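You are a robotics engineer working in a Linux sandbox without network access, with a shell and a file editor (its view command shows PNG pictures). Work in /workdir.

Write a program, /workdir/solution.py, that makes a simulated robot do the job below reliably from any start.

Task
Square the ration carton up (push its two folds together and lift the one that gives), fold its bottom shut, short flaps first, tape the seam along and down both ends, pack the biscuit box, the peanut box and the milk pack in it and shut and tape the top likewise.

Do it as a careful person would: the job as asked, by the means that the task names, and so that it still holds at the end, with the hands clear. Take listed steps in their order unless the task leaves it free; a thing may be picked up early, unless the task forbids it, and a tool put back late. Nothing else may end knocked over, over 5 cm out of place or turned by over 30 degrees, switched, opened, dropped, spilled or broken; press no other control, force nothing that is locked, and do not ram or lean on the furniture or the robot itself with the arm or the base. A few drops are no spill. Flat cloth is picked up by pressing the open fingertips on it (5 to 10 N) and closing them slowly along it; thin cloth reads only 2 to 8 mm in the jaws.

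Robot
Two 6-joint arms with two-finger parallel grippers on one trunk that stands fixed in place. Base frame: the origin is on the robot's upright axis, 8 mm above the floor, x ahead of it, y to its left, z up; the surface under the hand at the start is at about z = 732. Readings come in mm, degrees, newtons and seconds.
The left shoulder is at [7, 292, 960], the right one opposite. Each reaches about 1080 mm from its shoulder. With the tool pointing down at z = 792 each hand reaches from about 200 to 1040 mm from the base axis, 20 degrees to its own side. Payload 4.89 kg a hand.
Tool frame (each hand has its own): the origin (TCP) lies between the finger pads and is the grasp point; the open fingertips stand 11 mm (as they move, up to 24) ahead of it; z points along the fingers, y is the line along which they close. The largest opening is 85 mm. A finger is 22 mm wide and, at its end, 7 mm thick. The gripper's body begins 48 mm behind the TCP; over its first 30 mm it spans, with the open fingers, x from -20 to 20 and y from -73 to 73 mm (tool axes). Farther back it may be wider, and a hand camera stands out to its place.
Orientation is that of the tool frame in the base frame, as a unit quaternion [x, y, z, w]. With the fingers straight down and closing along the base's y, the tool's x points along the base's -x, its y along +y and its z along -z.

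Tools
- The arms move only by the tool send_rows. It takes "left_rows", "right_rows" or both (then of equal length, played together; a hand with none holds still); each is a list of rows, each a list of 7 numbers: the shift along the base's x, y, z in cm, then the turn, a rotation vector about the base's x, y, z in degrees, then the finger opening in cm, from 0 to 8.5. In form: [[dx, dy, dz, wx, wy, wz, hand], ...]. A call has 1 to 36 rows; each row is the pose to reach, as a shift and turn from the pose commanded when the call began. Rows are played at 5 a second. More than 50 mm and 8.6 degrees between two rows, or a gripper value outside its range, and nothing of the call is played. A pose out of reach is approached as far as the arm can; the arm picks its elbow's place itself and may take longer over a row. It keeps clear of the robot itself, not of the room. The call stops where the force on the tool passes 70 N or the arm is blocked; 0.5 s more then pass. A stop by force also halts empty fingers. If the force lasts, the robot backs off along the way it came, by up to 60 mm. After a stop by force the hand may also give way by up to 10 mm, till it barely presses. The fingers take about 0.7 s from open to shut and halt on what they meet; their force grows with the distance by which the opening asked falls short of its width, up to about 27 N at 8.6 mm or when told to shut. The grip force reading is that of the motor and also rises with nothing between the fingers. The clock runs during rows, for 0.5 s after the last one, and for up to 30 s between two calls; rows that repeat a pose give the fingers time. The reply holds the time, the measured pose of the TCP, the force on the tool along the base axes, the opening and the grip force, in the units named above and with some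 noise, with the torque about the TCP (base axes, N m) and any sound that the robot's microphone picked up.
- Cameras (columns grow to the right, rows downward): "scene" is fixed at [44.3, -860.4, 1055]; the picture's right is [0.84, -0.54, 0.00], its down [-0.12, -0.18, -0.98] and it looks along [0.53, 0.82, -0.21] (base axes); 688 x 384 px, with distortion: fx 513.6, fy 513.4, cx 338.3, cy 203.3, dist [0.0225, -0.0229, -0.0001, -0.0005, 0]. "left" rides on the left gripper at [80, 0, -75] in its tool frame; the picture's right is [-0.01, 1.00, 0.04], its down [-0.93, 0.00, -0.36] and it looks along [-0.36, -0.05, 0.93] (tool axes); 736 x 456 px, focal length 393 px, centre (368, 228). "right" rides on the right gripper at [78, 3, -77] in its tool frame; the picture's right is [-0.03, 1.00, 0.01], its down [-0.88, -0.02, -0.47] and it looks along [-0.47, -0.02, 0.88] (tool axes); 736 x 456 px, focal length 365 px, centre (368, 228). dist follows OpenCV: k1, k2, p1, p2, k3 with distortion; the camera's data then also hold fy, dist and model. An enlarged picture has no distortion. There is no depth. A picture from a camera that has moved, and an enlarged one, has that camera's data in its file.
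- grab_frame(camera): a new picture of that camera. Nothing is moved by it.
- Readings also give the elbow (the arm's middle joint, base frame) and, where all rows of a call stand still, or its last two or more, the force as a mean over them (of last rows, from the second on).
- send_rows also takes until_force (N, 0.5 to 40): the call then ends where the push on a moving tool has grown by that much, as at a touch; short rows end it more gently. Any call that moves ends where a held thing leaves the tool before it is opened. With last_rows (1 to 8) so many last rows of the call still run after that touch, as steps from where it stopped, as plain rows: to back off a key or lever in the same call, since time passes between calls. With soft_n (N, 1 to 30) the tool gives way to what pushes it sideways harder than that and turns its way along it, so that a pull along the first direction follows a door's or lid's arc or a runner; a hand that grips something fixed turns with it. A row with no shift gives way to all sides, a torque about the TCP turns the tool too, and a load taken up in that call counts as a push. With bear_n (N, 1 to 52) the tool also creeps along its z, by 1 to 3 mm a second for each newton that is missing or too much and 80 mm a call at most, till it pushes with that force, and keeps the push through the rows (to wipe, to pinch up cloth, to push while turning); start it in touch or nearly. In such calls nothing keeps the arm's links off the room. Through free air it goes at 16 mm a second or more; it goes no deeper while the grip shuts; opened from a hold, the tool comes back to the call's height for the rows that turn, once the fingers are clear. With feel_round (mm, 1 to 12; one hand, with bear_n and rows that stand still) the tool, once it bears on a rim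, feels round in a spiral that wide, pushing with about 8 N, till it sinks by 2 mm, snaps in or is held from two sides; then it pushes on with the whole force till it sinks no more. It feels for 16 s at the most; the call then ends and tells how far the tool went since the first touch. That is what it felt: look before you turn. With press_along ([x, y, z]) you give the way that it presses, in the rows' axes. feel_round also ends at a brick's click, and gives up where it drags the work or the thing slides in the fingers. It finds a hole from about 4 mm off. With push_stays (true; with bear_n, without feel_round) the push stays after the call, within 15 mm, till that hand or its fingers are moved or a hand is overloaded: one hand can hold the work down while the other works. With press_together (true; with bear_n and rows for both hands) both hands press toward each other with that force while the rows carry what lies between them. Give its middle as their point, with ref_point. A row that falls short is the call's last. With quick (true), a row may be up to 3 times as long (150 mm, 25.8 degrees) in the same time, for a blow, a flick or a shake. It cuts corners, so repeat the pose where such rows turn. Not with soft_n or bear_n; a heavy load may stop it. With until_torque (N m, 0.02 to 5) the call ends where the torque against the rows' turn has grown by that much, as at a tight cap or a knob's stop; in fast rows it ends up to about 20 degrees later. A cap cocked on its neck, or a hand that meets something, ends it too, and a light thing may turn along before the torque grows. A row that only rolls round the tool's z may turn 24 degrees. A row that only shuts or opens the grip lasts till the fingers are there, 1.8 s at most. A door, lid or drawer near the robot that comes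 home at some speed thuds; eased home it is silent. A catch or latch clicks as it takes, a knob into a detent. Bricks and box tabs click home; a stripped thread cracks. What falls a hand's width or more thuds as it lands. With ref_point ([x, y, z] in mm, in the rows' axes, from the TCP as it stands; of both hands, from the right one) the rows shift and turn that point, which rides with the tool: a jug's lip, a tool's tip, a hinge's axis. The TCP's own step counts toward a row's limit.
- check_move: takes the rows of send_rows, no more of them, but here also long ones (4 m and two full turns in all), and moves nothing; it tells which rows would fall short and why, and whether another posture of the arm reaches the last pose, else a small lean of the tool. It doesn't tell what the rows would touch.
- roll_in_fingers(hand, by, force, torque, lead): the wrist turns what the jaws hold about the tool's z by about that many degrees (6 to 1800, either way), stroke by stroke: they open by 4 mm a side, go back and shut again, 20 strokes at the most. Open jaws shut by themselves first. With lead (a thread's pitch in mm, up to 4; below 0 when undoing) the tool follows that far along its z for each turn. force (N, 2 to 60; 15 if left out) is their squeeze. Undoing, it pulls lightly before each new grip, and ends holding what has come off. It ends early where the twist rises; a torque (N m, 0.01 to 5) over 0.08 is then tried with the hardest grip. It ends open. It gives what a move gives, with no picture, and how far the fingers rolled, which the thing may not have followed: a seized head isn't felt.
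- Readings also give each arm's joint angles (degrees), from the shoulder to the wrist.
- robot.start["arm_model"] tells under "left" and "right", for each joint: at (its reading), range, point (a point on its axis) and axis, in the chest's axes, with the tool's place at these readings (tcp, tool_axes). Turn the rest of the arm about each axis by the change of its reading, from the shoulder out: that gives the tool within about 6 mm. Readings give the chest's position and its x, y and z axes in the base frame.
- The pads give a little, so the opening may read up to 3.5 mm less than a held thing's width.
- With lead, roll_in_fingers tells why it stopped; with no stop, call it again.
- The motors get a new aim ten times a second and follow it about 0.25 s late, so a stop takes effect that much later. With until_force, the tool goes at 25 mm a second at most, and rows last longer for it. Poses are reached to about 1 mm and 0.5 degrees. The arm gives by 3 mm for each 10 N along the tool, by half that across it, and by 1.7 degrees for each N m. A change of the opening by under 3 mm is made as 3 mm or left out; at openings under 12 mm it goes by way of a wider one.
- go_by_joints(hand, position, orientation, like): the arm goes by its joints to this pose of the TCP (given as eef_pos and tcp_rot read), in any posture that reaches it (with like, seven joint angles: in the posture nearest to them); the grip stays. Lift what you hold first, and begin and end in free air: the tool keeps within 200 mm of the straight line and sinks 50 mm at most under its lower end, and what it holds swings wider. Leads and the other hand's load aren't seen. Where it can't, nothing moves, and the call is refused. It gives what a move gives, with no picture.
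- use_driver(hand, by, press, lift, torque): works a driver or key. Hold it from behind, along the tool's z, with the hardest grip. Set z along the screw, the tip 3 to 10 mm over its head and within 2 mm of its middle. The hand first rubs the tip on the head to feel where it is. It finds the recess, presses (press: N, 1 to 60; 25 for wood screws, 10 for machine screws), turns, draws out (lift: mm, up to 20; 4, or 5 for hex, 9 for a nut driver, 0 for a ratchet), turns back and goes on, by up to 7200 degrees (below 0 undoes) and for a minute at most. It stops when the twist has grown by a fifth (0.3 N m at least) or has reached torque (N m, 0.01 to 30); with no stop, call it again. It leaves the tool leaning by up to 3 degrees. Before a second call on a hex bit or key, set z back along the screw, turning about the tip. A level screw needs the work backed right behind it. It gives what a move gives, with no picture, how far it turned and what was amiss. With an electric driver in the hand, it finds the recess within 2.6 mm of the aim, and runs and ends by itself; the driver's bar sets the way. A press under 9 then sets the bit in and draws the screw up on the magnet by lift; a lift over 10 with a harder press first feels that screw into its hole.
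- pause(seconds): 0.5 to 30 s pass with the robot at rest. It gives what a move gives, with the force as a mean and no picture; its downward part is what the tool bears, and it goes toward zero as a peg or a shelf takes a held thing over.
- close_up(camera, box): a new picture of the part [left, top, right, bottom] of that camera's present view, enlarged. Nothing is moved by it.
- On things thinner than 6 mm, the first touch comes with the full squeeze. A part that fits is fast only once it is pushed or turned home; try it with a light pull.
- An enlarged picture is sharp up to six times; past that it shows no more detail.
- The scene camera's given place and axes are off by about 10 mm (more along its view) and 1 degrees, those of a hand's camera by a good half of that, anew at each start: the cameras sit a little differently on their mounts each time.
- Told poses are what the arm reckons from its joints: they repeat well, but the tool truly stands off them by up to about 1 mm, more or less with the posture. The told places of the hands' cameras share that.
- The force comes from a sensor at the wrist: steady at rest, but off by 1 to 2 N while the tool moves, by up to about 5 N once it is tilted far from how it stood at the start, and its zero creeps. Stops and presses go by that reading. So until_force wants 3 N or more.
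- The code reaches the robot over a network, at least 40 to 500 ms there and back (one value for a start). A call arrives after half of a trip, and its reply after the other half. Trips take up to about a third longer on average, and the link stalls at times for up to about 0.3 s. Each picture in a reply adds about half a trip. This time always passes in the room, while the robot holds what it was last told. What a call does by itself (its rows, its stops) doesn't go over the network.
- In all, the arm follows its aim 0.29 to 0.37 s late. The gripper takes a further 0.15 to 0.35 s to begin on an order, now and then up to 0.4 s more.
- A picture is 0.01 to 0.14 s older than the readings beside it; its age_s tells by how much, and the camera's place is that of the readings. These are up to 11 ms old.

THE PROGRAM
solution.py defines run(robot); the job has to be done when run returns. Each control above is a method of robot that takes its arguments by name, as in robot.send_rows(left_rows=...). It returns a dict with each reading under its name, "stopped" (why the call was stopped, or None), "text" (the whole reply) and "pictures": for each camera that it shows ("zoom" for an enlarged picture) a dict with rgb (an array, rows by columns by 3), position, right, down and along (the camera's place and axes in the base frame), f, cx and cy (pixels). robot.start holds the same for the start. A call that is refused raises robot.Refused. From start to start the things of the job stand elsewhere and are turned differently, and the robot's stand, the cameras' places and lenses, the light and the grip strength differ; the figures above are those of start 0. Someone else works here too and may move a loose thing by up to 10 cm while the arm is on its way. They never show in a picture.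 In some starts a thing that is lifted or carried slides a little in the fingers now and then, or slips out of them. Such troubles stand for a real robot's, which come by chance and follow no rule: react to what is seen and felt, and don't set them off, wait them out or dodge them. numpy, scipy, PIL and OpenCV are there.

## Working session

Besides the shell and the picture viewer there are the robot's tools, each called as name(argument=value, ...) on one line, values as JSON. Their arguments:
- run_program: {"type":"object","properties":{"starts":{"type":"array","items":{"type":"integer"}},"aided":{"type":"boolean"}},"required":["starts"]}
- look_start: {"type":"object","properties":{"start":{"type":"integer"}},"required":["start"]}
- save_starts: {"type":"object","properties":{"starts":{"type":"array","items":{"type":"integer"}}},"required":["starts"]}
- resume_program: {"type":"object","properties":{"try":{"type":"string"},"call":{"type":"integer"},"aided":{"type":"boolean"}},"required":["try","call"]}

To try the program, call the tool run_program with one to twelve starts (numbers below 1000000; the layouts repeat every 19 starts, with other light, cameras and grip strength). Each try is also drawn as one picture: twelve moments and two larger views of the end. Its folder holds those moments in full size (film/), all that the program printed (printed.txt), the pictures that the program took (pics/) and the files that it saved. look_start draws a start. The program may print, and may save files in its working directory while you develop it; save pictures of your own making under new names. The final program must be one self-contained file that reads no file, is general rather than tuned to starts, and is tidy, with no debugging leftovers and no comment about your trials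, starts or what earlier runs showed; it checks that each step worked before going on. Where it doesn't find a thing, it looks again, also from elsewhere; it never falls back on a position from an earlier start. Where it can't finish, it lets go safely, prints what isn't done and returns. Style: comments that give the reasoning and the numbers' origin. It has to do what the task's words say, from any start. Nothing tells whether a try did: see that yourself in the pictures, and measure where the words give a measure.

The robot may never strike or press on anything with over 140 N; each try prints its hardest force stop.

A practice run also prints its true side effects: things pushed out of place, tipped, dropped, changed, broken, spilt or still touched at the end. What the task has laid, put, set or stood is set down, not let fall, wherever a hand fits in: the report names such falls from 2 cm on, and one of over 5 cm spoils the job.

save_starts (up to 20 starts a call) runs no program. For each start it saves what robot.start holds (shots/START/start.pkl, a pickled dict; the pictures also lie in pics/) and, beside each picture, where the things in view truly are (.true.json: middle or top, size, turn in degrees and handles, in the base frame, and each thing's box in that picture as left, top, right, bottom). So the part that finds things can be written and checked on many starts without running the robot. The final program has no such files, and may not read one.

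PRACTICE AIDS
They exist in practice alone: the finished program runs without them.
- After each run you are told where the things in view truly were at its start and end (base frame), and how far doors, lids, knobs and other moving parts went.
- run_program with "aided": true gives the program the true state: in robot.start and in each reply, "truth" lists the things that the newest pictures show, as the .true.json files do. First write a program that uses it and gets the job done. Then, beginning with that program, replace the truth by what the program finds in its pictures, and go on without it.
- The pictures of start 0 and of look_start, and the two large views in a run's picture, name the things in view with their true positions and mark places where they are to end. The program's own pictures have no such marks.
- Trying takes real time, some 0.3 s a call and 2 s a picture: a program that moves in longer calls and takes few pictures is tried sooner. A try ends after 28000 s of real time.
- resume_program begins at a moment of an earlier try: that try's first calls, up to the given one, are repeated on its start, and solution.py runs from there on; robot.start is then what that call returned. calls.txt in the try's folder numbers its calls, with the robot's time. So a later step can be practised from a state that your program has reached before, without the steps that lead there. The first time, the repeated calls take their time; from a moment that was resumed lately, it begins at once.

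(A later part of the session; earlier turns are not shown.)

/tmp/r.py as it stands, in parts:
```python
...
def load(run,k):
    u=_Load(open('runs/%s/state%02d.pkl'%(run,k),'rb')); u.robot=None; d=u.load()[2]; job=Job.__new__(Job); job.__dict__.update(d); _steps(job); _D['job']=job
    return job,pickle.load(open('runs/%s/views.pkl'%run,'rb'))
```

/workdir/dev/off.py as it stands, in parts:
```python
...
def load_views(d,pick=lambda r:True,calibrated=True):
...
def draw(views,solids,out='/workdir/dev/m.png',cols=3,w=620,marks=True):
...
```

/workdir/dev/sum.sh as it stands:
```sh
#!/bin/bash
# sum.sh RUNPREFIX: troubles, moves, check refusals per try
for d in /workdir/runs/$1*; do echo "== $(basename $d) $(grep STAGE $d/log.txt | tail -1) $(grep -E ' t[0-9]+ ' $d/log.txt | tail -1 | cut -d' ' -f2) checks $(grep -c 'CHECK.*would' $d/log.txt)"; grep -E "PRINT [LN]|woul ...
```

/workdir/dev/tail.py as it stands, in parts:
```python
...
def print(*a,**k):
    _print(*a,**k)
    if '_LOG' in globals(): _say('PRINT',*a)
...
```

run_program(starts=[2,3,5,7,8,11,12,14,15,16,17,18], aided=true)

```text
start 2: the program ran to its end; ended at 1710 s after 1149 calls; force stops 0; side effects: none; picture: runs/038_start2/film.png
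truly, at the start (base frame, mm): ration carton middle [646.0, -164.0, 744.0], turned -23.0 degrees; biscuit box middle [537.0, 94.0, 761.0], turned 79.0 degrees; ration carton inside top [627.0, -210.0, 816.0], turned -23.0 degrees; peanut box middle [704.0, 208.0, 758.0], turned -176.0 degrees; milk pack middle [670.0, 80.0, 788.0], turned -14.0 degrees; ration carton left bottom flap middle [580.0, -231.0, 750.0], turned to 0.0 degrees (shut 90.0, open 0.0); ration carton front bottom flap middle [611.0, -248.0, 744.0], turned to 0.0 degrees (shut 90.0, open 0.0); red tape gun middle [649.0, -475.0, 771.0], turned -25.0 degrees; ration carton left wall middle [614.0, -150.0, 750.0], turned to 2.0 degrees (shut 90.0, open 0.0); ration carton back bottom flap middle [741.0, -302.0, 753.0], turned to 0.0 degrees (shut 90.0, open 0.0); ration carton left top flap middle [647.0, -70.0, 750.0], turned to 0.0 degrees (shut 90.0, open 0.0); ration carton right bottom flap middle [774.0, -312.0, 746.0], turned to -0.0 degrees (shut 90.0, open 0.0); ration carton front top flap middle [681.0, -79.0, 744.0], turned to 0.0 degrees (shut 90.0, open 0.0); ration carton back wall middle [776.0, -217.0, 753.0], turned to 178.0 degrees (shut 90.0, open 0.0)
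truly, at the end (base frame, mm): ration carton middle [677.0, -211.0, 800.0], turned 169.0 degrees; ration carton front top flap middle [682.0, -185.0, 879.0], turned to 48.5 degrees (shut 90.0, open 0.0); ration carton back top flap middle [694.0, -95.0, 879.0], turned to 47.7 degrees (shut 90.0, open 0.0); ration carton right top flap middle [619.0, -125.0, 852.0], turned to 88.5 degrees (shut 90.0, open 0.0); ration carton left top flap middle [758.0, -156.0, 852.0], turned to 88.5 degrees (shut 90.0, open 0.0); ration carton back wall middle [699.0, -69.0, 800.0], turned to 92.6 degrees (shut 90.0, open 0.0); ration carton right wall middle [584.0, -119.0, 800.0], turned to 87.4 degrees (shut 90.0, open 0.0); ration carton front bottom flap middle [684.0, -176.0, 744.0], turned to 90.0 degrees (shut 90.0, open 0.0); red tape gun middle [812.0, -355.0, 770.0], turned -46.0 degrees
truly, parts that move: ration carton left bottom flap turns from 90 (shut) to 0 (open) degrees: 0 at the start, 0 to 147.4 on the way, 89.7 at the end; ration carton front bottom flap turns from 90 (shut) to 0 (open) degrees: 0 at the start, -1.5 to 90.3 on the way, 90 at the end; ration carton left wall turns from 90 (shut) to 0 (open) degrees: 2 at the start, 2 to 135 on the way, 87.4 at the end; ration carton back bottom flap turns from 90 (shut) to 0 (open) degrees: 0 at the start, -1.5 to 90.3 on the way, 90 at the end; ration carton left top flap turns from 90 (shut) to 0 (open) degrees: 0 at the start, 0 to 145.8 on the way, 88.5 at the end; ration carton right bottom flap turns from 90 (shut) to 0 (open) degrees: -0 at the start, -0 to 144.2 on the way, 89.7 at the end; ration carton front top flap turns from 90 (shut) to 0 (open) degrees: 0 at the start, -88.6 to 85.4 on the way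, 48.5 at the end; ration carton back wall turns from 90 (shut) to 0 (open) degrees: 178 at the start, 45 to 178 on the way, 92.6 at the end
Letting go, because the load slipped from the fingers.
Letting go, because the peanut box was not gripped.
Letting go, because the gun was not found.
Letting go, because the gun was not found.
Letting go, because the gun was not found.
real 3817

start 3: the simulator could not run this start; take another

start 5: the program ran to its end; ended at 961 s after 466 calls; force stops 0; side effects: none; picture: runs/038_start5/film.png
truly, at the start (base frame, mm): ration carton middle [781.0, -180.0, 746.0], turned -98.0 degrees; biscuit box middle [741.0, 51.0, 766.0], turned 26.0 degrees; ration carton inside top [732.0, -173.0, 818.0], turned -98.0 degrees; peanut box middle [741.0, 138.0, 762.0], turned 30.0 degrees; milk pack middle [588.0, 161.0, 792.0], turned -180.0 degrees; ration carton back bottom flap middle [671.0, -306.0, 755.0], turned to 0.0 degrees (shut 90.0, open 0.0); ration carton right bottom flap middle [670.0, -341.0, 748.0], turned to -0.0 degrees (shut 90.0, open 0.0); ration carton left bottom flap middle [699.0, -133.0, 752.0], turned to 0.0 degrees (shut 90.0, open 0.0); ration carton back wall middle [761.0, -319.0, 755.0], turned to 178.0 degrees (shut 90.0, open 0.0); ration carton front bottom flap middle [690.0, -167.0, 746.0], turned to 0.0 degrees (shut 90.0, open 0.0)
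truly, at the end (base frame, mm): ration carton middle [687.0, -164.0, 801.0], turned 157.0 degrees
truly, parts that move: ration carton back bottom flap turns from 90 (shut) to 0 (open) degrees: 0 at the start, -0.6 to 90.3 on the way, 90 at the end; ration carton right bottom flap turns from 90 (shut) to 0 (open) degrees: -0 at the start, -0 to 145.1 on the way, 89.7 at the end; ration carton left bottom flap turns from 90 (shut) to 0 (open) degrees: 0 at the start, 0 to 146.9 on the way, 89.7 at the end; ration carton back wall turns from 90 (shut) to 0 (open) degrees: 178 at the start, 45 to 178 on the way, 92.7 at the end; ration carton front bottom flap turns from 90 (shut) to 0 (open) degrees: 0 at the start, -0.4 to 90.3 on the way, 90 at the end; ration carton left wall turns from 90 (shut) to 0 (open) degrees: 2 at the start, 2 to 135 on the way, 87.3 at the end; ration carton back top flap turns from 90 (shut) to 0 (open) degrees: 0 at the start, -87.9 to 90.3 on the way, 90.3 at the end; ration carton left top flap turns from 90 (shut) to 0 (open) degrees: 0 at the start, 0 to 146.9 on the way, 90 at the end
real 2623

start 7: the program ran to its end; ended at 931 s after 455 calls; force stops 0; side effects: none; picture: runs/038_start7/film.png
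truly, at the start (base frame, mm): ration carton middle [699.0, -213.0, 737.0], turned -121.0 degrees; biscuit box middle [608.0, 204.0, 755.0], turned -91.0 degrees; ration carton inside top [657.0, -187.0, 809.0], turned -121.0 degrees; peanut box middle [828.0, -49.0, 752.0], turned -117.0 degrees; milk pack middle [709.0, -28.0, 786.0], turned 4.0 degrees; ration carton back wall middle [627.0, -333.0, 746.0], turned to 178.0 degrees (shut 90.0, open 0.0); ration carton back bottom flap middle [549.0, -286.0, 746.0], turned to 0.0 degrees (shut 90.0, open 0.0); ration carton right bottom flap middle [534.0, -318.0, 739.0], turned to -0.0 degrees (shut 90.0, open 0.0); ration carton back top flap middle [706.0, -380.0, 746.0], turned to 0.0 degrees (shut 90.0, open 0.0); ration carton front bottom flap middle [621.0, -166.0, 737.0], turned to 0.0 degrees (shut 90.0, open 0.0); ration carton left wall middle [717.0, -183.0, 743.0], turned to 2.0 degrees (shut 90.0, open 0.0); ration carton front top flap middle [778.0, -260.0, 737.0], turned to 0.0 degrees (shut 90.0, open 0.0); ration carton left bottom flap middle [642.0, -138.0, 743.0], turned to 0.0 degrees (shut 90.0, open 0.0); ration carton left top flap middle [792.0, -228.0, 743.0], turned to 0.0 degrees (shut 90.0, open 0.0)
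truly, at the end (base frame, mm): ration carton middle [581.0, -135.0, 792.0], turned 31.0 degrees
truly, parts that move: ration carton back wall turns from 90 (shut) to 0 (open) degrees: 178 at the start, 45 to 178 on the way, 92.2 at the end; ration carton back bottom flap turns from 90 (shut) to 0 (open) degrees: 0 at the start, 0 to 90.4 on the way, 90 at the end; ration carton right bottom flap turns from 90 (shut) to 0 (open) degrees: -0 at the start, -0 to 145.8 on the way, 89.7 at the end; ration carton back top flap turns from 90 (shut) to 0 (open) degrees: 0 at the start, -88.8 to 90.4 on the way, 90.3 at the end; ration carton front bottom flap turns from 90 (shut) to 0 (open) degrees: 0 at the start, 0 to 90.3 on the way, 90 at the end; ration carton left wall turns from 90 (shut) to 0 (open) degrees: 2 at the start, 2 to 135 on the way, 87.8 at the end; ration carton front top flap turns from 90 (shut) to 0 (open) degrees: 0 at the start, -87.8 to 90.3 on the way, 90.3 at the end; ration carton left bottom flap turns from 90 (shut) to 0 (open) degrees: 0 at the start, 0 to 143.9 on the way, 89.7 at the end
Letting go, because the load slipped from the fingers.
real 2573

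start 8: the program ran to its end; ended at 1325 s after 533 calls; force stops 0; side effects: none; picture: runs/038_start8/film.png
truly, at the start (base frame, mm): biscuit box middle [295.0, 42.0, 760.0], turned 102.0 degrees; ration carton inside top [287.0, -179.0, 814.0], turned -62.0 degrees; peanut box middle [484.0, -13.0, 757.0], turned 70.0 degrees; milk pack middle [392.0, 218.0, 792.0], turned 155.0 degrees; red tape gun middle [538.0, -613.0, 770.0], turned 19.0 degrees; ration carton right top flap middle [491.0, -269.0, 745.0], turned to -0.0 degrees (shut 90.0, open 0.0); ration carton back top flap middle [477.0, -236.0, 751.0], turned to 0.0 degrees (shut 90.0, open 0.0); ration carton right wall middle [414.0, -310.0, 745.0], turned to 2.0 degrees (shut 90.0, open 0.0); leaflet middle [729.0, -161.0, 873.0], turned -72.0 degrees; ration carton back wall middle [397.0, -279.0, 751.0], turned to 178.0 degrees (shut 90.0, open 0.0); ration carton right bottom flap middle [336.0, -352.0, 745.0], turned to -0.0 degrees (shut 90.0, open 0.0); ration carton left top flap middle [391.0, -84.0, 749.0], turned to 0.0 degrees (shut 90.0, open 0.0); ration carton back bottom flap middle [316.0, -322.0, 751.0], turned to 0.0 degrees (shut 90.0, open 0.0); ration carton left wall middle [314.0, -125.0, 749.0], turned to 2.0 degrees (shut 90.0, open 0.0)
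truly, at the end (base frame, mm): ration carton middle [463.0, -208.0, 798.0], turned 29.0 degrees; red tape gun middle [542.0, -613.0, 770.0], turned 20.0 degrees; ration carton left top flap middle [439.0, -302.0, 850.0], turned to 90.0 degrees (shut 90.0, open 0.0); ration carton back top flap middle [522.0, -299.0, 854.0], turned to 90.3 degrees (shut 90.0, open 0.0); ration carton left wall middle [408.0, -321.0, 798.0], turned to 87.3 degrees (shut 90.0, open 0.0)
truly, parts that move: ration carton right top flap turns from 90 (shut) to 0 (open) degrees: -0 at the start, -0 to 144.7 on the way, 90 at the end; ration carton back top flap turns from 90 (shut) to 0 (open) degrees: 0 at the start, -88.9 to 90.3 on the way, 90.3 at the end; ration carton right wall turns from 90 (shut) to 0 (open) degrees: 2 at the start, 2 to 135 on the way, 87.3 at the end; ration carton back wall turns from 90 (shut) to 0 (open) degrees: 178 at the start, 45 to 178 on the way, 92.7 at the end; ration carton right bottom flap turns from 90 (shut) to 0 (open) degrees: -0 at the start, -0 to 146 on the way, 89.7 at the end; ration carton left top flap turns from 90 (shut) to 0 (open) degrees: 0 at the start, 0 to 147.4 on the way, 90 at the end; ration carton back bottom flap turns from 90 (shut) to 0 (open) degrees: 0 at the start, 0 to 90.4 on the way, 90 at the end; ration carton left wall turns from 90 (shut) to 0 (open) degrees: 2 at the start, 2 to 135 on the way, 87.3 at the end
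Letting go, because an arm did not reach its pose.
Letting go, because an arm did not reach its pose.
real 3084

start 11: the program ran to its end; ended at 963 s after 456 calls; force stops 0; side effects: none; picture: runs/038_start11/film.png
truly, at the start (base frame, mm): ration carton middle [456.0, -147.0, 737.0], turned -78.0 degrees; biscuit box middle [401.0, 203.0, 755.0], turned -81.0 degrees; ration carton inside top [407.0, -157.0, 809.0], turned -78.0 degrees; peanut box middle [333.0, 54.0, 752.0], turned -35.0 degrees; milk pack middle [440.0, 66.0, 784.0], turned -97.0 degrees; ration carton right top flap middle [577.0, -300.0, 739.0], turned to -0.0 degrees (shut 90.0, open 0.0); ration carton back top flap middle [574.0, -265.0, 746.0], turned to 0.0 degrees (shut 90.0, open 0.0); ration carton right wall middle [492.0, -318.0, 739.0], turned to 2.0 degrees (shut 90.0, open 0.0); ration carton back wall middle [485.0, -284.0, 746.0], turned to 178.0 degrees (shut 90.0, open 0.0); red tape gun middle [529.0, -539.0, 764.0], turned 34.0 degrees; leaflet middle [797.0, -205.0, 868.0], turned -80.0 degrees; ration carton right bottom flap middle [406.0, -336.0, 739.0], turned to -0.0 degrees (shut 90.0, open 0.0); ration carton back bottom flap middle [395.0, -303.0, 746.0], turned to 0.0 degrees (shut 90.0, open 0.0); ration carton front top flap middle [545.0, -128.0, 737.0], turned to 0.0 degrees (shut 90.0, open 0.0); ration carton left top flap middle [534.0, -95.0, 743.0], turned to 0.0 degrees (shut 90.0, open 0.0); ration carton left wall middle [448.0, -113.0, 743.0], turned to 2.0 degrees (shut 90.0, open 0.0)
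truly, at the end (base frame, mm): ration carton middle [472.0, -167.0, 792.0], turned 158.0 degrees; red tape gun middle [531.0, -539.0, 764.0], turned 34.0 degrees
truly, parts that move: ration carton right top flap turns from 90 (shut) to 0 (open) degrees: -0 at the start, -0.5 to 145.7 on the way, 90 at the end; ration carton back top flap turns from 90 (shut) to 0 (open) degrees: 0 at the start, -88.1 to 90.3 on the way, 90.3 at the end; ration carton right wall turns from 90 (shut) to 0 (open) degrees: 2 at the start, 2 to 135 on the way, 87.3 at the end; ration carton back wall turns from 90 (shut) to 0 (open) degrees: 178 at the start, 45 to 178 on the way, 92.7 at the end; ration carton right bottom flap turns from 90 (shut) to 0 (open) degrees: -0 at the start, -0 to 145.2 on the way, 89.7 at the end; ration carton back bottom flap turns from 90 (shut) to 0 (open) degrees: 0 at the start, -0.4 to 90.3 on the way, 90 at the end; ration carton front top flap turns from 90 (shut) to 0 (open) degrees: 0 at the start, -88.5 to 90.4 on the way, 90.3 at the end; ration carton left top flap turns from 90 (shut) to 0 (open) degrees: 0 at the start, 0 to 147 on the way, 90 at the end
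real 2518

start 12: the program ran to its end; ended at 962 s after 477 calls; force stops 0; side effects: none; picture: runs/038_start12/film.png
truly, at the start (base frame, mm): ration carton middle [509.0, -122.0, 736.0], turned -131.0 degrees; biscuit box middle [447.0, 98.0, 756.0], turned 138.0 degrees; ration carton inside top [471.0, -90.0, 808.0], turned -131.0 degrees; peanut box middle [590.0, 196.0, 752.0], turned -171.0 degrees; milk pack middle [530.0, 24.0, 783.0], turned -23.0 degrees; leaflet middle [760.0, -280.0, 867.0], turned -94.0 degrees; ration carton back top flap middle [486.0, -288.0, 745.0], turned to 0.0 degrees (shut 90.0, open 0.0); ration carton front top flap middle [578.0, -182.0, 736.0], turned to 0.0 degrees (shut 90.0, open 0.0); ration carton left top flap middle [598.0, -153.0, 742.0], turned to 0.0 degrees (shut 90.0, open 0.0); ration carton back wall middle [417.0, -228.0, 745.0], turned to 178.0 degrees (shut 90.0, open 0.0); ration carton left wall middle [532.0, -96.0, 742.0], turned to 2.0 degrees (shut 90.0, open 0.0); ration carton left bottom flap middle [466.0, -38.0, 742.0], turned to 0.0 degrees (shut 90.0, open 0.0); ration carton front bottom flap middle [440.0, -62.0, 736.0], turned to 0.0 degrees (shut 90.0, open 0.0); ration carton back bottom flap middle [348.0, -168.0, 745.0], turned to 0.0 degrees (shut 90.0, open 0.0); red tape gun middle [417.0, -499.0, 763.0], turned 14.0 degrees
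truly, at the end (base frame, mm): ration carton middle [506.0, -104.0, 792.0], turned 20.0 degrees; red tape gun middle [423.0, -499.0, 763.0], turned 14.0 degrees
truly, parts that move: ration carton back top flap turns from 90 (shut) to 0 (open) degrees: 0 at the start, -89.1 to 90.4 on the way, 90.3 at the end; ration carton front top flap turns from 90 (shut) to 0 (open) degrees: 0 at the start, -87.8 to 90.3 on the way, 90.3 at the end; ration carton left top flap turns from 90 (shut) to 0 (open) degrees: 0 at the start, 0 to 146.2 on the way, 90 at the end; ration carton back wall turns from 90 (shut) to 0 (open) degrees: 178 at the start, 45 to 178 on the way, 92.6 at the end; ration carton left wall turns from 90 (shut) to 0 (open) degrees: 2 at the start, 2 to 135 on the way, 87.4 at the end; ration carton left bottom flap turns from 90 (shut) to 0 (open) degrees: 0 at the start, 0 to 144.4 on the way, 89.7 at the end; ration carton front bottom flap turns from 90 (shut) to 0 (open) degrees: 0 at the start, 0 to 90.3 on the way, 90 at the end; ration carton back bottom flap turns from 90 (shut) to 0 (open) degrees: 0 at the start, 0 to 90.4 on the way, 90 at the end
Letting go, because an arm did not reach its pose.
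real 2620

start 14: the program ran to its end; ended at 1220 s after 976 calls; force stops 0; side effects: none; picture: runs/038_start14/film.png
truly, at the start (base frame, mm): ration carton middle [406.0, -149.0, 743.0], turned -90.0 degrees; biscuit box middle [404.0, 81.0, 762.0], turned 180.0 degrees; ration carton inside top [357.0, -149.0, 814.0], turned -90.0 degrees; peanut box middle [384.0, 188.0, 759.0], turned -155.0 degrees; milk pack middle [528.0, 101.0, 788.0], turned 40.0 degrees; ration carton right top flap middle [495.0, -323.0, 745.0], turned to -0.0 degrees (shut 90.0, open 0.0); ration carton back top flap middle [499.0, -288.0, 751.0], turned to 0.0 degrees (shut 90.0, open 0.0); red tape gun middle [497.0, -602.0, 770.0], turned -54.0 degrees; ration carton right wall middle [408.0, -324.0, 745.0], turned to 2.0 degrees (shut 90.0, open 0.0); ration carton back wall middle [407.0, -289.0, 751.0], turned to 178.0 degrees (shut 90.0, open 0.0); leaflet middle [774.0, -97.0, 873.0], turned -102.0 degrees; ration carton front top flap middle [497.0, -148.0, 743.0], turned to 0.0 degrees (shut 90.0, open 0.0)
truly, at the end (base frame, mm): ration carton middle [515.0, -29.0, 867.0], turned -161.0 degrees; biscuit box middle [404.0, 81.0, 762.0], turned 180.0 degrees; milk pack middle [528.0, 101.0, 788.0], turned 40.0 degrees; ration carton front bottom flap middle [524.0, -54.0, 946.0], turned to 48.8 degrees (shut 90.0, open 0.0)
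truly, parts that move: ration carton right top flap turns from 90 (shut) to 0 (open) degrees: -0 at the start, -0 to -0 on the way, -0 at the end; ration carton back top flap turns from 90 (shut) to 0 (open) degrees: 0 at the start, 0 to 0.7 on the way, 0.7 at the end; ration carton right wall turns from 90 (shut) to 0 (open) degrees: 2 at the start, 2 to 134.8 on the way, 87.8 at the end; ration carton back wall turns from 90 (shut) to 0 (open) degrees: 178 at the start, 45.2 to 178 on the way, 92.2 at the end; ration carton front top flap turns from 90 (shut) to 0 (open) degrees: 0 at the start, 0 to 0.4 on the way, 0.3 at the end; ration carton left bottom flap turns from 90 (shut) to 0 (open) degrees: 0 at the start, 0 to 146.5 on the way, 88.5 at the end; ration carton front bottom flap turns from 90 (shut) to 0 (open) degrees: 0 at the start, 0 to 83.8 on the way, 48.8 at the end; ration carton left wall turns from 90 (shut) to 0 (open) degrees: 2 at the start, 2 to 134.8 on the way, 87.8 at the end
Letting go, because the load slipped from the fingers.
Letting go, because the gun was not found.
Letting go, because the gun was not found.
Letting go, because the gun was not found.
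Not done: tape the bottom; tip the carton onto its end; set it upright; slide it clear of the goods; open its top; pack the biscuit box; pack the peanut box; pack the milk pack; slide the carton back; fold the top's short flaps; fold the top's long flaps; tape the top; take the hands away
real 3060

start 15: the program ran to its end; ended at 910 s after 450 calls; force stops 0; side effects: none; picture: runs/038_start15/film.png
truly, at the start (base frame, mm): ration carton middle [643.0, -154.0, 741.0], turned -92.0 degrees; biscuit box middle [739.0, 184.0, 758.0], turned 7.0 degrees; ration carton inside top [594.0, -153.0, 813.0], turned -92.0 degrees; peanut box middle [756.0, 61.0, 755.0], turned -12.0 degrees; milk pack middle [866.0, 105.0, 790.0], turned 177.0 degrees; ration carton back wall middle [639.0, -294.0, 750.0], turned to 178.0 degrees (shut 90.0, open 0.0); ration carton right bottom flap middle [551.0, -327.0, 743.0], turned to -0.0 degrees (shut 90.0, open 0.0); ration carton back top flap middle [731.0, -297.0, 750.0], turned to 0.0 degrees (shut 90.0, open 0.0); ration carton back bottom flap middle [548.0, -291.0, 750.0], turned to 0.0 degrees (shut 90.0, open 0.0); leaflet middle [923.0, -281.0, 872.0], turned -83.0 degrees; red tape gun middle [627.0, -614.0, 768.0], turned 1.0 degrees; ration carton front top flap middle [735.0, -157.0, 741.0], turned to 0.0 degrees (shut 90.0, open 0.0)
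truly, at the end (base frame, mm): ration carton middle [618.0, -234.0, 797.0], turned 158.0 degrees; red tape gun middle [633.0, -615.0, 768.0], turned 2.0 degrees
truly, parts that move: ration carton back wall turns from 90 (shut) to 0 (open) degrees: 178 at the start, 45 to 178 on the way, 92.7 at the end; ration carton right bottom flap turns from 90 (shut) to 0 (open) degrees: -0 at the start, -0 to 145.6 on the way, 89.7 at the end; ration carton back top flap turns from 90 (shut) to 0 (open) degrees: 0 at the start, -87.9 to 90.3 on the way, 90.3 at the end; ration carton back bottom flap turns from 90 (shut) to 0 (open) degrees: 0 at the start, -1.5 to 90.3 on the way, 90 at the end; ration carton front top flap turns from 90 (shut) to 0 (open) degrees: 0 at the start, -88.6 to 90.3 on the way, 90.3 at the end; ration carton left bottom flap turns from 90 (shut) to 0 (open) degrees: 0 at the start, 0 to 146.1 on the way, 89.7 at the end; ration carton front bottom flap turns from 90 (shut) to 0 (open) degrees: 0 at the start, -1.5 to 90.3 on the way, 90 at the end; ration carton left wall turns from 90 (shut) to 0 (open) degrees: 2 at the start, 2 to 135 on the way, 87.3 at the end
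real 2525

start 16: the program ran to its end; ended at 1199 s after 1032 calls; force stops 0; side effects: none; picture: runs/038_start16/film.png
truly, at the start (base frame, mm): ration carton middle [501.0, -210.0, 741.0], turned -113.0 degrees; biscuit box middle [307.0, -36.0, 759.0], turned 111.0 degrees; ration carton inside top [456.0, -191.0, 813.0], turned -113.0 degrees; peanut box middle [377.0, 222.0, 756.0], turned 44.0 degrees; milk pack middle [424.0, 64.0, 786.0], turned -26.0 degrees; ration carton back top flap middle [530.0, -375.0, 750.0], turned to 0.0 degrees (shut 90.0, open 0.0); ration carton right top flap middle [512.0, -406.0, 744.0], turned to -0.0 degrees (shut 90.0, open 0.0); red tape gun middle [621.0, -595.0, 768.0], turned -27.0 degrees; ration carton back wall middle [446.0, -339.0, 750.0], turned to 178.0 degrees (shut 90.0, open 0.0); ration carton right wall middle [432.0, -371.0, 744.0], turned to 2.0 degrees (shut 90.0, open 0.0); ration carton front top flap middle [585.0, -247.0, 741.0], turned to 0.0 degrees (shut 90.0, open 0.0); ration carton right bottom flap middle [352.0, -336.0, 744.0], turned to -0.0 degrees (shut 90.0, open 0.0); ration carton back bottom flap middle [362.0, -302.0, 750.0], turned to 0.0 degrees (shut 90.0, open 0.0); ration carton left top flap middle [596.0, -213.0, 748.0], turned to 0.0 degrees (shut 90.0, open 0.0); leaflet middle [776.0, -167.0, 872.0], turned -88.0 degrees; ration carton left bottom flap middle [435.0, -143.0, 748.0], turned to 0.0 degrees (shut 90.0, open 0.0)
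truly, at the end (base frame, mm): ration carton middle [480.0, -135.0, 866.0], turned -13.0 degrees; biscuit box middle [307.0, -36.0, 759.0], turned 111.0 degrees; peanut box middle [377.0, 222.0, 756.0], turned 44.0 degrees; ration carton back bottom flap middle [512.0, -22.0, 945.0], turned to 48.5 degrees (shut 90.0, open 0.0); ration carton back wall middle [518.0, 4.0, 866.0], turned to 92.8 degrees (shut 90.0, open 0.0); ration carton left wall middle [395.0, -42.0, 866.0], turned to 87.2 degrees (shut 90.0, open 0.0)
truly, parts that move: ration carton back top flap turns from 90 (shut) to 0 (open) degrees: 0 at the start, 0 to 0.8 on the way, 0.4 at the end; ration carton right top flap turns from 90 (shut) to 0 (open) degrees: -0 at the start, -0 to -0 on the way, 0 at the end; ration carton back wall turns from 90 (shut) to 0 (open) degrees: 178 at the start, 45 to 178 on the way, 92.8 at the end; ration carton right wall turns from 90 (shut) to 0 (open) degrees: 2 at the start, 2 to 135 on the way, 87.2 at the end; ration carton front top flap turns from 90 (shut) to 0 (open) degrees: 0 at the start, 0 to 0.6 on the way, 0.5 at the end; ration carton right bottom flap turns from 90 (shut) to 0 (open) degrees: -0 at the start, -0 to 145.8 on the way, 88.6 at the end; ration carton back bottom flap turns from 90 (shut) to 0 (open) degrees: 0 at the start, -1.2 to 83.5 on the way, 48.5 at the end; ration carton left top flap turns from 90 (shut) to 0 (open) degrees: 0 at the start, 0 to 0 on the way, -0 at the end
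Letting go, because the load slipped from the fingers.
Letting go, because the gun was not found.
Letting go, because the gun was not found.
Letting go, because the gun was not found.
Not done: tape the bottom; tip the carton onto its end; set it upright; slide it clear of the goods; open its top; pack the biscuit box; pack the peanut box; pack the milk pack; slide the carton back; fold the top's short flaps; fold the top's long flaps; tape the top; take the hands away
real 3229

start 17: the program ran to its end; ended at 994 s after 466 calls; force stops 0; side effects: none; picture: runs/038_start17/film.png
truly, at the start (base frame, mm): ration carton middle [356.0, -122.0, 734.0], turned -103.0 degrees; biscuit box middle [571.0, 226.0, 754.0], turned -110.0 degrees; ration carton inside top [308.0, -111.0, 806.0], turned -103.0 degrees; peanut box middle [406.0, 87.0, 751.0], turned 162.0 degrees; milk pack middle [559.0, 4.0, 777.0], turned -70.0 degrees; leaflet middle [779.0, -215.0, 865.0], turned -104.0 degrees; red tape gun middle [516.0, -553.0, 761.0], turned -27.0 degrees; ration carton back top flap middle [414.0, -279.0, 743.0], turned to 0.0 degrees (shut 90.0, open 0.0); ration carton left top flap middle [449.0, -108.0, 740.0], turned to 0.0 degrees (shut 90.0, open 0.0); ration carton left wall middle [364.0, -88.0, 740.0], turned to 2.0 degrees (shut 90.0, open 0.0)
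truly, at the end (base frame, mm): ration carton middle [505.0, -128.0, 790.0], turned 20.0 degrees; red tape gun middle [515.0, -551.0, 761.0], turned -27.0 degrees
truly, parts that move: ration carton back top flap turns from 90 (shut) to 0 (open) degrees: 0 at the start, -88.2 to 90.3 on the way, 90.3 at the end; ration carton left top flap turns from 90 (shut) to 0 (open) degrees: 0 at the start, 0 to 145.2 on the way, 90 at the end; ration carton left wall turns from 90 (shut) to 0 (open) degrees: 2 at the start, 2 to 135 on the way, 88 at the end; ration carton left bottom flap turns from 90 (shut) to 0 (open) degrees: 0 at the start, 0 to 144.3 on the way, 89.7 at the end; ration carton front bottom flap turns from 90 (shut) to 0 (open) degrees: 0 at the start, 0 to 90.3 on the way, 90 at the end; ration carton back wall turns from 90 (shut) to 0 (open) degrees: 178 at the start, 45 to 178 on the way, 92 at the end; ration carton back bottom flap turns from 90 (shut) to 0 (open) degrees: 0 at the start, -0.1 to 90.4 on the way, 90 at the end; ration carton right wall turns from 90 (shut) to 0 (open) degrees: 2 at the start, 2 to 135 on the way, 88 at the end
real 2598

start 18: the simulator could not run this start; take another
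```

```bash
cd /workdir; W=200 H=7 dev/sum.sh 038; grep -h "MOVED.*gun" runs/038_start{2,7,14,16}/log.txt | cut -c1-200
```

```text
== 038_start11 454 # STAGE 18 take the hands away t963 checks 0
246 t484 roll/set_upright/persist L(-0.1 1.0 -0.9) R(-0.8 -1.1 -1.0) w 74.4 74.4  ['stopped in row 3 (left hand): the held thing left the tool']
== 038_start12 475 # STAGE 18 take the hands away t962 checks 16
214 t428 touch/put_back/lay_strip L(0.2 0.0 0.2) R(1.1 0.4 -3.6) w 85.1 22.1  ["right hand out of reach, approached as far as the arm can: row 2 (row 2: the arm would meet the robot's body; short by 3
214 # PRINT Letting go, because an arm did not reach its pose.
219 t442 touch/put_back/let_go L(-0.4 0.3 -0.2) R(0.7 0.4 -3.8) w 85.1 22.1  ["right hand out of reach, approached as far as the arm can: row 2 (row 2: the arm would meet the robot's body; short by 4.
249 t500 roll/set_upright/persist L(-0.3 1.5 1.4) R(3.0 0.3 -0.3) w 74.5 73.9  ['stopped in row 3 (left hand): the held thing left the tool']
== 038_start14 185 # STAGE 6 tape the bottom t1220 checks 340
214 t370 T/lay_strip L(0.7 -0.2 -0.3) R(-1.9 -0.7 -0.1) w 50.0 0.0  ['stopped in row 7 (right hand): the held thing left the tool']
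214 # PRINT Letting go, because the load slipped from the fingers.
470 # PRINT Letting go, because the gun was not found.
613 t809 T/search L(0.4 0.6 0.2) R(0.9 0.4 -0.7) w 0.0 0.0  ["left hand out of reach, approached as far as the arm can: row 20 (row 20: the arm can't take that pose from this posture; short by 16.0 mm
715 # PRINT Letting go, because the gun was not found.
973 # PRINT Letting go, because the gun was not found.
976 # PRINT Not done: tape the bottom; tip the carton onto its end; set it upright; slide it clear of the goods; open its top; pack the biscuit box; pack the peanut box; pack the milk pack; slide the 
== 038_start15 448 # STAGE 18 take the hands away t910 checks 16
229 t449 roll/tip_over/persist L(-2.7 0.2 -0.2) R(3.5 0.3 3.0) w 74.4 74.4  ['stopped in row 3 (left hand): the held thing left the tool']
== 038_start16 193 # STAGE 6 tape the bottom t1199 checks 400
222 t360 T/lay_strip L(-0.4 -0.1 0.7) R(0.7 1.5 0.2) w 50.5 0.0 thud ['stopped in row 23 (right hand): the held thing left the tool']
222 # PRINT Letting go, because the load slipped from the fingers.
494 # PRINT Letting go, because the gun was not found.
762 # PRINT Letting go, because the gun was not found.
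1030 # PRINT Letting go, because the gun was not found.
1032 # PRINT Not done: tape the bottom; tip the carton onto its end; set it upright; slide it clear of the goods; open its top; pack the biscuit box; pack the peanut box; pack the milk pack; slide the
== 038_start17 464 # STAGE 18 take the hands away t994 checks 24
== 038_start18 0 # STAGE 0 find the things t77 checks 0
== 038_start2 387 # STAGE 17 tape the top = checks 336
212 t451 T/put_back L(0.2 -1.0 0.4) R(-1.7 0.7 2.3) w 85.1 0.0  ['stopped in row 14 (right hand): the held thing left the tool']
212 # PRINT Letting go, because the load slipped from the fingers.
246 t517 roll/set_upright/persist L(-2.8 -2.0 -2.1) R(-1.4 1.2 2.8) w 74.1 74.1  ['stopped in row 3 (right hand): the held thing left the tool']
303 # PRINT Letting go, because the peanut box was not gripped.
635 # PRINT Letting go, because the gun was not found.
889 # PRINT Letting go, because the gun was not found.
1143 # PRINT Letting go, because the gun was not found.
== 038_start3 69 # STAGE 1 square the carton up t112 checks 0
== 038_start5 464 # STAGE 18 take the hands away t961 checks 0
256 t499 roll/set_upright/persist L(0.1 -1.4 -0.8) R(0.8 -0.5 -0.8) w 73.9 72.8  ['stopped in row 3 (left hand): the held thing left the tool']
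== 038_start7 453 # STAGE 18 take the hands away t931 checks 2
276 t536 pack/persist L(-0.1 -0.9 0.1) R(-0.3 1.2 -0.6) w 61.7 38.4 thud ['stopped in row 6 (right hand): the held thing left the tool']
276 # PRINT Letting go, because the load slipped from the fingers.
== 038_start8 531 # STAGE 18 take the hands away t1324 checks 0
405 t999 run_tape/lay_strip/tape L(-0.3 -0.3 0.2) R(-2.6 1.3 -7.0) w 85.0 22.0  ["right hand out of reach, approached as far as the arm can: row 17 (row 17: the arm would meet the robot's body; short 
405 # PRINT Letting go, because an arm did not reach its pose.
456 t1129 run_tape/lay_strip/tape L(0.1 -0.8 0.4) R(-2.4 1.8 -6.5) w 84.7 22.0  ["right hand out of reach, approached as far as the arm can: row 18 (row 18: the arm would meet the robot's body; short 
456 # PRINT Letting go, because an arm did not reach its pose.
507 t1261 run_tape/lay_strip/tape L(-0.6 -0.9 0.8) R(-1.2 -0.9 -5.7) w 85.0 22.0  ["right hand out of reach, approached as far as the arm can: row 18 (row 18: the arm would meet the robot's body; shor
240 = MOVED red tape gun (array([ 649., -475.,  771.]), -25.0, 0) -> (array([ 748., -501.,  770.]), -31.0, 176)
374 = MOVED red tape gun (array([ 748., -501.,  770.]), -31.0, 176) -> (array([ 781., -410.,  770.]), -44.0, 175)
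229 = MOVED red tape gun (array([ 497., -602.,  770.]), -54.0, 0) -> (array([ 861., -581.,  768.]), -78.0, 176)
247 = MOVED red tape gun (array([ 621., -595.,  768.]), -27.0, 0) -> (array([ 687., -355.,  767.]), -139.0, 174)
809 = MOVED red tape gun (array([ 788., -363.,  767.]), -91.0, 175) -> (array([ 800., -357.,  767.]), -85.0, 176)
```

```bash
cd /workdir && cat dev/vs.py; cat dev/off.py; for s in 2 14 16; do python3 - <<E
import pickle
D=pickle.load(open('runs/038_start$s/views.pkl','rb'))
print([(v['n'],v['tag'][:8]) for v in D['views'] if v['n']>{2:387,14:214,16:222}[$s]][:16])
E
done
```

```text
"""vs.py RUN N...: the views taken at those call numbers."""
import sys; exec(open('/workdir/dev/off.py').read())
ns=list(map(int,sys.argv[2:])); cams,V=load_views('runs/'+sys.argv[1],lambda r:r['n'] in ns)
draw(V,[],cols=2 if len(V)<5 else 3,w=560 if len(V)<5 else 480)
"""Offline helpers: exec the sources, load saved views, draw models."""
import os,sys,glob,json,pickle,time,re
from PIL import Image
for f in sorted(glob.glob('/workdir/src/*.py')): exec(compile(open(f).read(),f,'exec'))
TR=pickle.load(open('/workdir/dev/truths.pkl','rb'))
TR[8].setdefault('ration carton',dict(centre=[331,-156,742],yaw=-62))
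def picture(p):
    c=json.load(open(p[:-4]+'.json')); c['rgb']=np.array(Image.open(p).convert('RGB')); return c
def balls_of(rd):
    class R: start=rd
    h=Hands(R); return np.vstack([h.balls(k) for k in HANDS])
def old_views(d):
    log=pickle.load(open(d+'/log.pkl','rb')); cams={h:Camera() for h in HANDS}; V=[]
    for f in sorted(glob.glob(d+'/pics/*_[lr]*.png')):
        n,h=os.path.basename(f)[:-4].split('_'); V.append(View(cams[h],picture(f),balls_of([r for r in log[:int(n)+1] if 'left_eef_pos' in r][-1])))
    return cams,V
def load_views(d,pick=lambda r:True,calibrated=True):
    cams={h:Camera() for h in HANDS}; V=[]
    D=pickle.load(open(d+'/views.pkl','rb'))
    for h in HANDS:
        cams[h].casts=list(D['casts'][h])
        if calibrated: cams[h].error=D['error'][h]
    files=sorted(glob.glob(d+'/pics/*_[lr]*.png'),key=lambda f:int(os.path.basename(f).split('_')[0]))[-len(D['views']):]
    for r,f in zip(D['views'],files):
        assert r['hand'] in f
        if pick(r):
            v=View(cams[r['hand']],picture(f),r['balls']); v.r=r; V.append(v)
    return cams,V
def true_pose(s,k):
    T=TR[s%19]; z=T['milk pack']['foot_top_z'][0]
    if k not in T: return None
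    P=place(*T[k]['centre'][:2],z,T[k]['yaw'])
    return P@turn(Z,90)@shift(-96.5) if k=='leaflet' else P
def err(P,Q,period=360):
    if Q is None: return '[%d %d %d]'%(P[0,3],P[1,3],yaw_of(P))
    D=inv(Q)@P; return '(%.1f %.1f %.1f %.1f)'%(*D[:3,3],wrap(yaw_of(D),period))
def draw(views,solids,out='/workdir/dev/m.png',cols=3,w=620,marks=True):
    ims=[]
    for v in views:
        im=np.ascontiguousarray((255*(v.rgb/255)**0.8*(0.55+0.45*v.free[...,None])).astype(np.uint8))
        for group in (solids(v) if callable(solids) else solids):
            for c,P in group:
                if ((P-v.told[:3,3])@v.told[:3,2]).min()>20: cv2.polylines(im,[cv2.convexHull((v.project(P)*16).astype(np.int32))],True,(0,255,255),1,cv2.LINE_AA,4)
            m=outline_marks(v,group,4) if marks else None
            if m:
                for p,s in zip(m[2],m[3]): cv2.circle(im,tuple(map(int,np.round(p))),2,(0,255,0) if s>0.08 else (255,0,255),-1)
        if hasattr(v,'r'): cv2.putText(im,'%d %s'%(v.r['n'],v.r['tag']),(4,18),0,0.6,(255,255,0),2)
        ims.append(cv2.resize(im,(w,w*456//736),interpolation=cv2.INTER_AREA))
    ims+=[0*ims[0]]*(-len(ims)%cols)
    Image.fromarray(np.vstack([np.hstack(ims[i:i+cols]) for i in range(0,len(ims),cols)])).save(out)
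def posed(shape,P,sizes=None): return [(c,apply(P,q)) for c,q in shape.solids(*(shape.sizes if sizes is None else sizes))]
def leaf_solid(P): return [(None,apply(P@turn(Y,LEAFLET_LEAN),[(0,y,z) for y in(-210,210) for z in(0,297)]))]
[(390, 'locate/f'), (393, 'locate/f'), (396, 'locate/f'), (399, 'locate/f'), (402, 'locate/f'), (419, 'locate/f'), (422, 'find_aga'), (425, 'find_aga'), (428, 'locate/s'), (431, 'locate/s'), (434, 'locate/s'), (437, 'locate/s'), (440, 'locate/s'), (457, 'locate/s'), (460, 'search/f'), (463, 'locate/s')]
[(219, 'locate_c'), (220, 'locate_c'), (223, 'locate/f'), (226, 'locate/f'), (229, 'locate/f'), (232, 'locate/f'), (235, 'locate/f'), (252, 'locate/f'), (255, 'find_aga'), (258, 'find_aga'), (261, 'locate/s'), (264, 'locate/s'), (267, 'locate/s'), (270, 'locate/s'), (273, 'locate/s'), (290, 'locate/s')]
[(227, 'locate_c'), (228, 'locate_c'), (231, 'locate_c'), (232, 'locate_c'), (235, 'locate/f'), (238, 'locate/f'), (241, 'locate/f'), (244, 'locate/f'), (247, 'locate/f'), (264, 'locate/f'), (267, 'find_aga'), (270, 'find_aga'), (273, 'locate/s'), (276, 'locate/s'), (279, 'locate/s'), (282, 'locate/s')]
```

```bash
cd /workdir && cat > /tmp/t.py <<'E'
exec(open('/workdir/dev/off.py').read())
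V=[]
for run,ns in (('038_start2',(428,431,434)),('038_start14',(261,264,267)),('038_start16',(273,276,279))):
    V+=load_views('runs/'+run,lambda r:r['n'] in ns)[1]
draw(V,[],cols=3,w=600)
E
python3 /tmp/t.py; grep CHECK runs/038_start14/log.txt | sed -n '1,4p;12,13p' | cut -c1-230; grep -h "CHECK.*would" runs/038_start{12,15,17,7}/log.txt | sed 's/row [0-9]*//g; s/short by.*//; s/^[0-9]* //' | cut -c1-170 | sort | uniq -c | sort -rn | head
```

```text
2 # CHECK can_follow/T every row is in reach
6 # CHECK can_follow/T every row is in reach
45 # CHECK can_follow/T right hand would fall short: row 18, 19, 20, 21 (row 18: joint 6 at its end (1 is at the shoulder); short by 4.0 mm and 113.0 degrees; another posture
46 # CHECK can_follow/T right hand would fall short: row 18, 19, 20, 21, 22, 23 (row 18: joint 6 at its end (1 is at the shoulder); short by 5.0 mm and 119.0 degrees; another
54 # CHECK can_follow/T right hand would fall short: row 18, 19, 20, 21, 22, 23 (row 18: joint 6 at its end (1 is at the shoulder); short by 5.0 mm and 119.0 degrees; another
55 # CHECK can_follow/T right hand would fall short: row 18, 19, 20 (row 18: joint 6 at its end (1 is at the shoulder); short by 5.0 mm and 112.0 degrees; another posture of 
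     10 # CHECK can_follow/T right hand would fall short: , 19, 20, 21, 22, 23 (: joint 6 at its end (1 is at the shoulder); 
      7 # CHECK can_follow/T right hand would fall short: , 20, 21, 22 (: joint 6 at its end (1 is at the shoulder); 
      4 # CHECK can_follow/T right hand would fall short: , 21, 22, 23, 24 (: joint 6 at its end (1 is at the shoulder); 
      4 # CHECK can_follow/T left hand would fall short: , 19, 20, 21, 22, 23 (: joint 6 at its end (1 is at the shoulder); 
      3 # CHECK can_follow/T right hand would fall short: , 19, 20, 21 (: joint 6 at its end (1 is at the shoulder); 
      3 # CHECK can_follow/T right hand would fall short: , 19, 20 (: joint 6 at its end (1 is at the shoulder); 
      2 # CHECK can_follow/T right hand would fall short: , 33, 34 (: the arm can't take that pose from this posture; 
      2 # CHECK can_follow/T right hand would fall short: , 18, 19, 20, 21 (: joint 6 at its end (1 is at the shoulder); 
      2 # CHECK can_follow/T left hand would fall short: , 20, 21, 22, 23, 24 (: joint 6 at its end (1 is at the shoulder); 
      2 # CHECK can_follow/T left hand would fall short: , 20, 21, 22, 23 (: joint 6 at its end (1 is at the shoulder); 
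```

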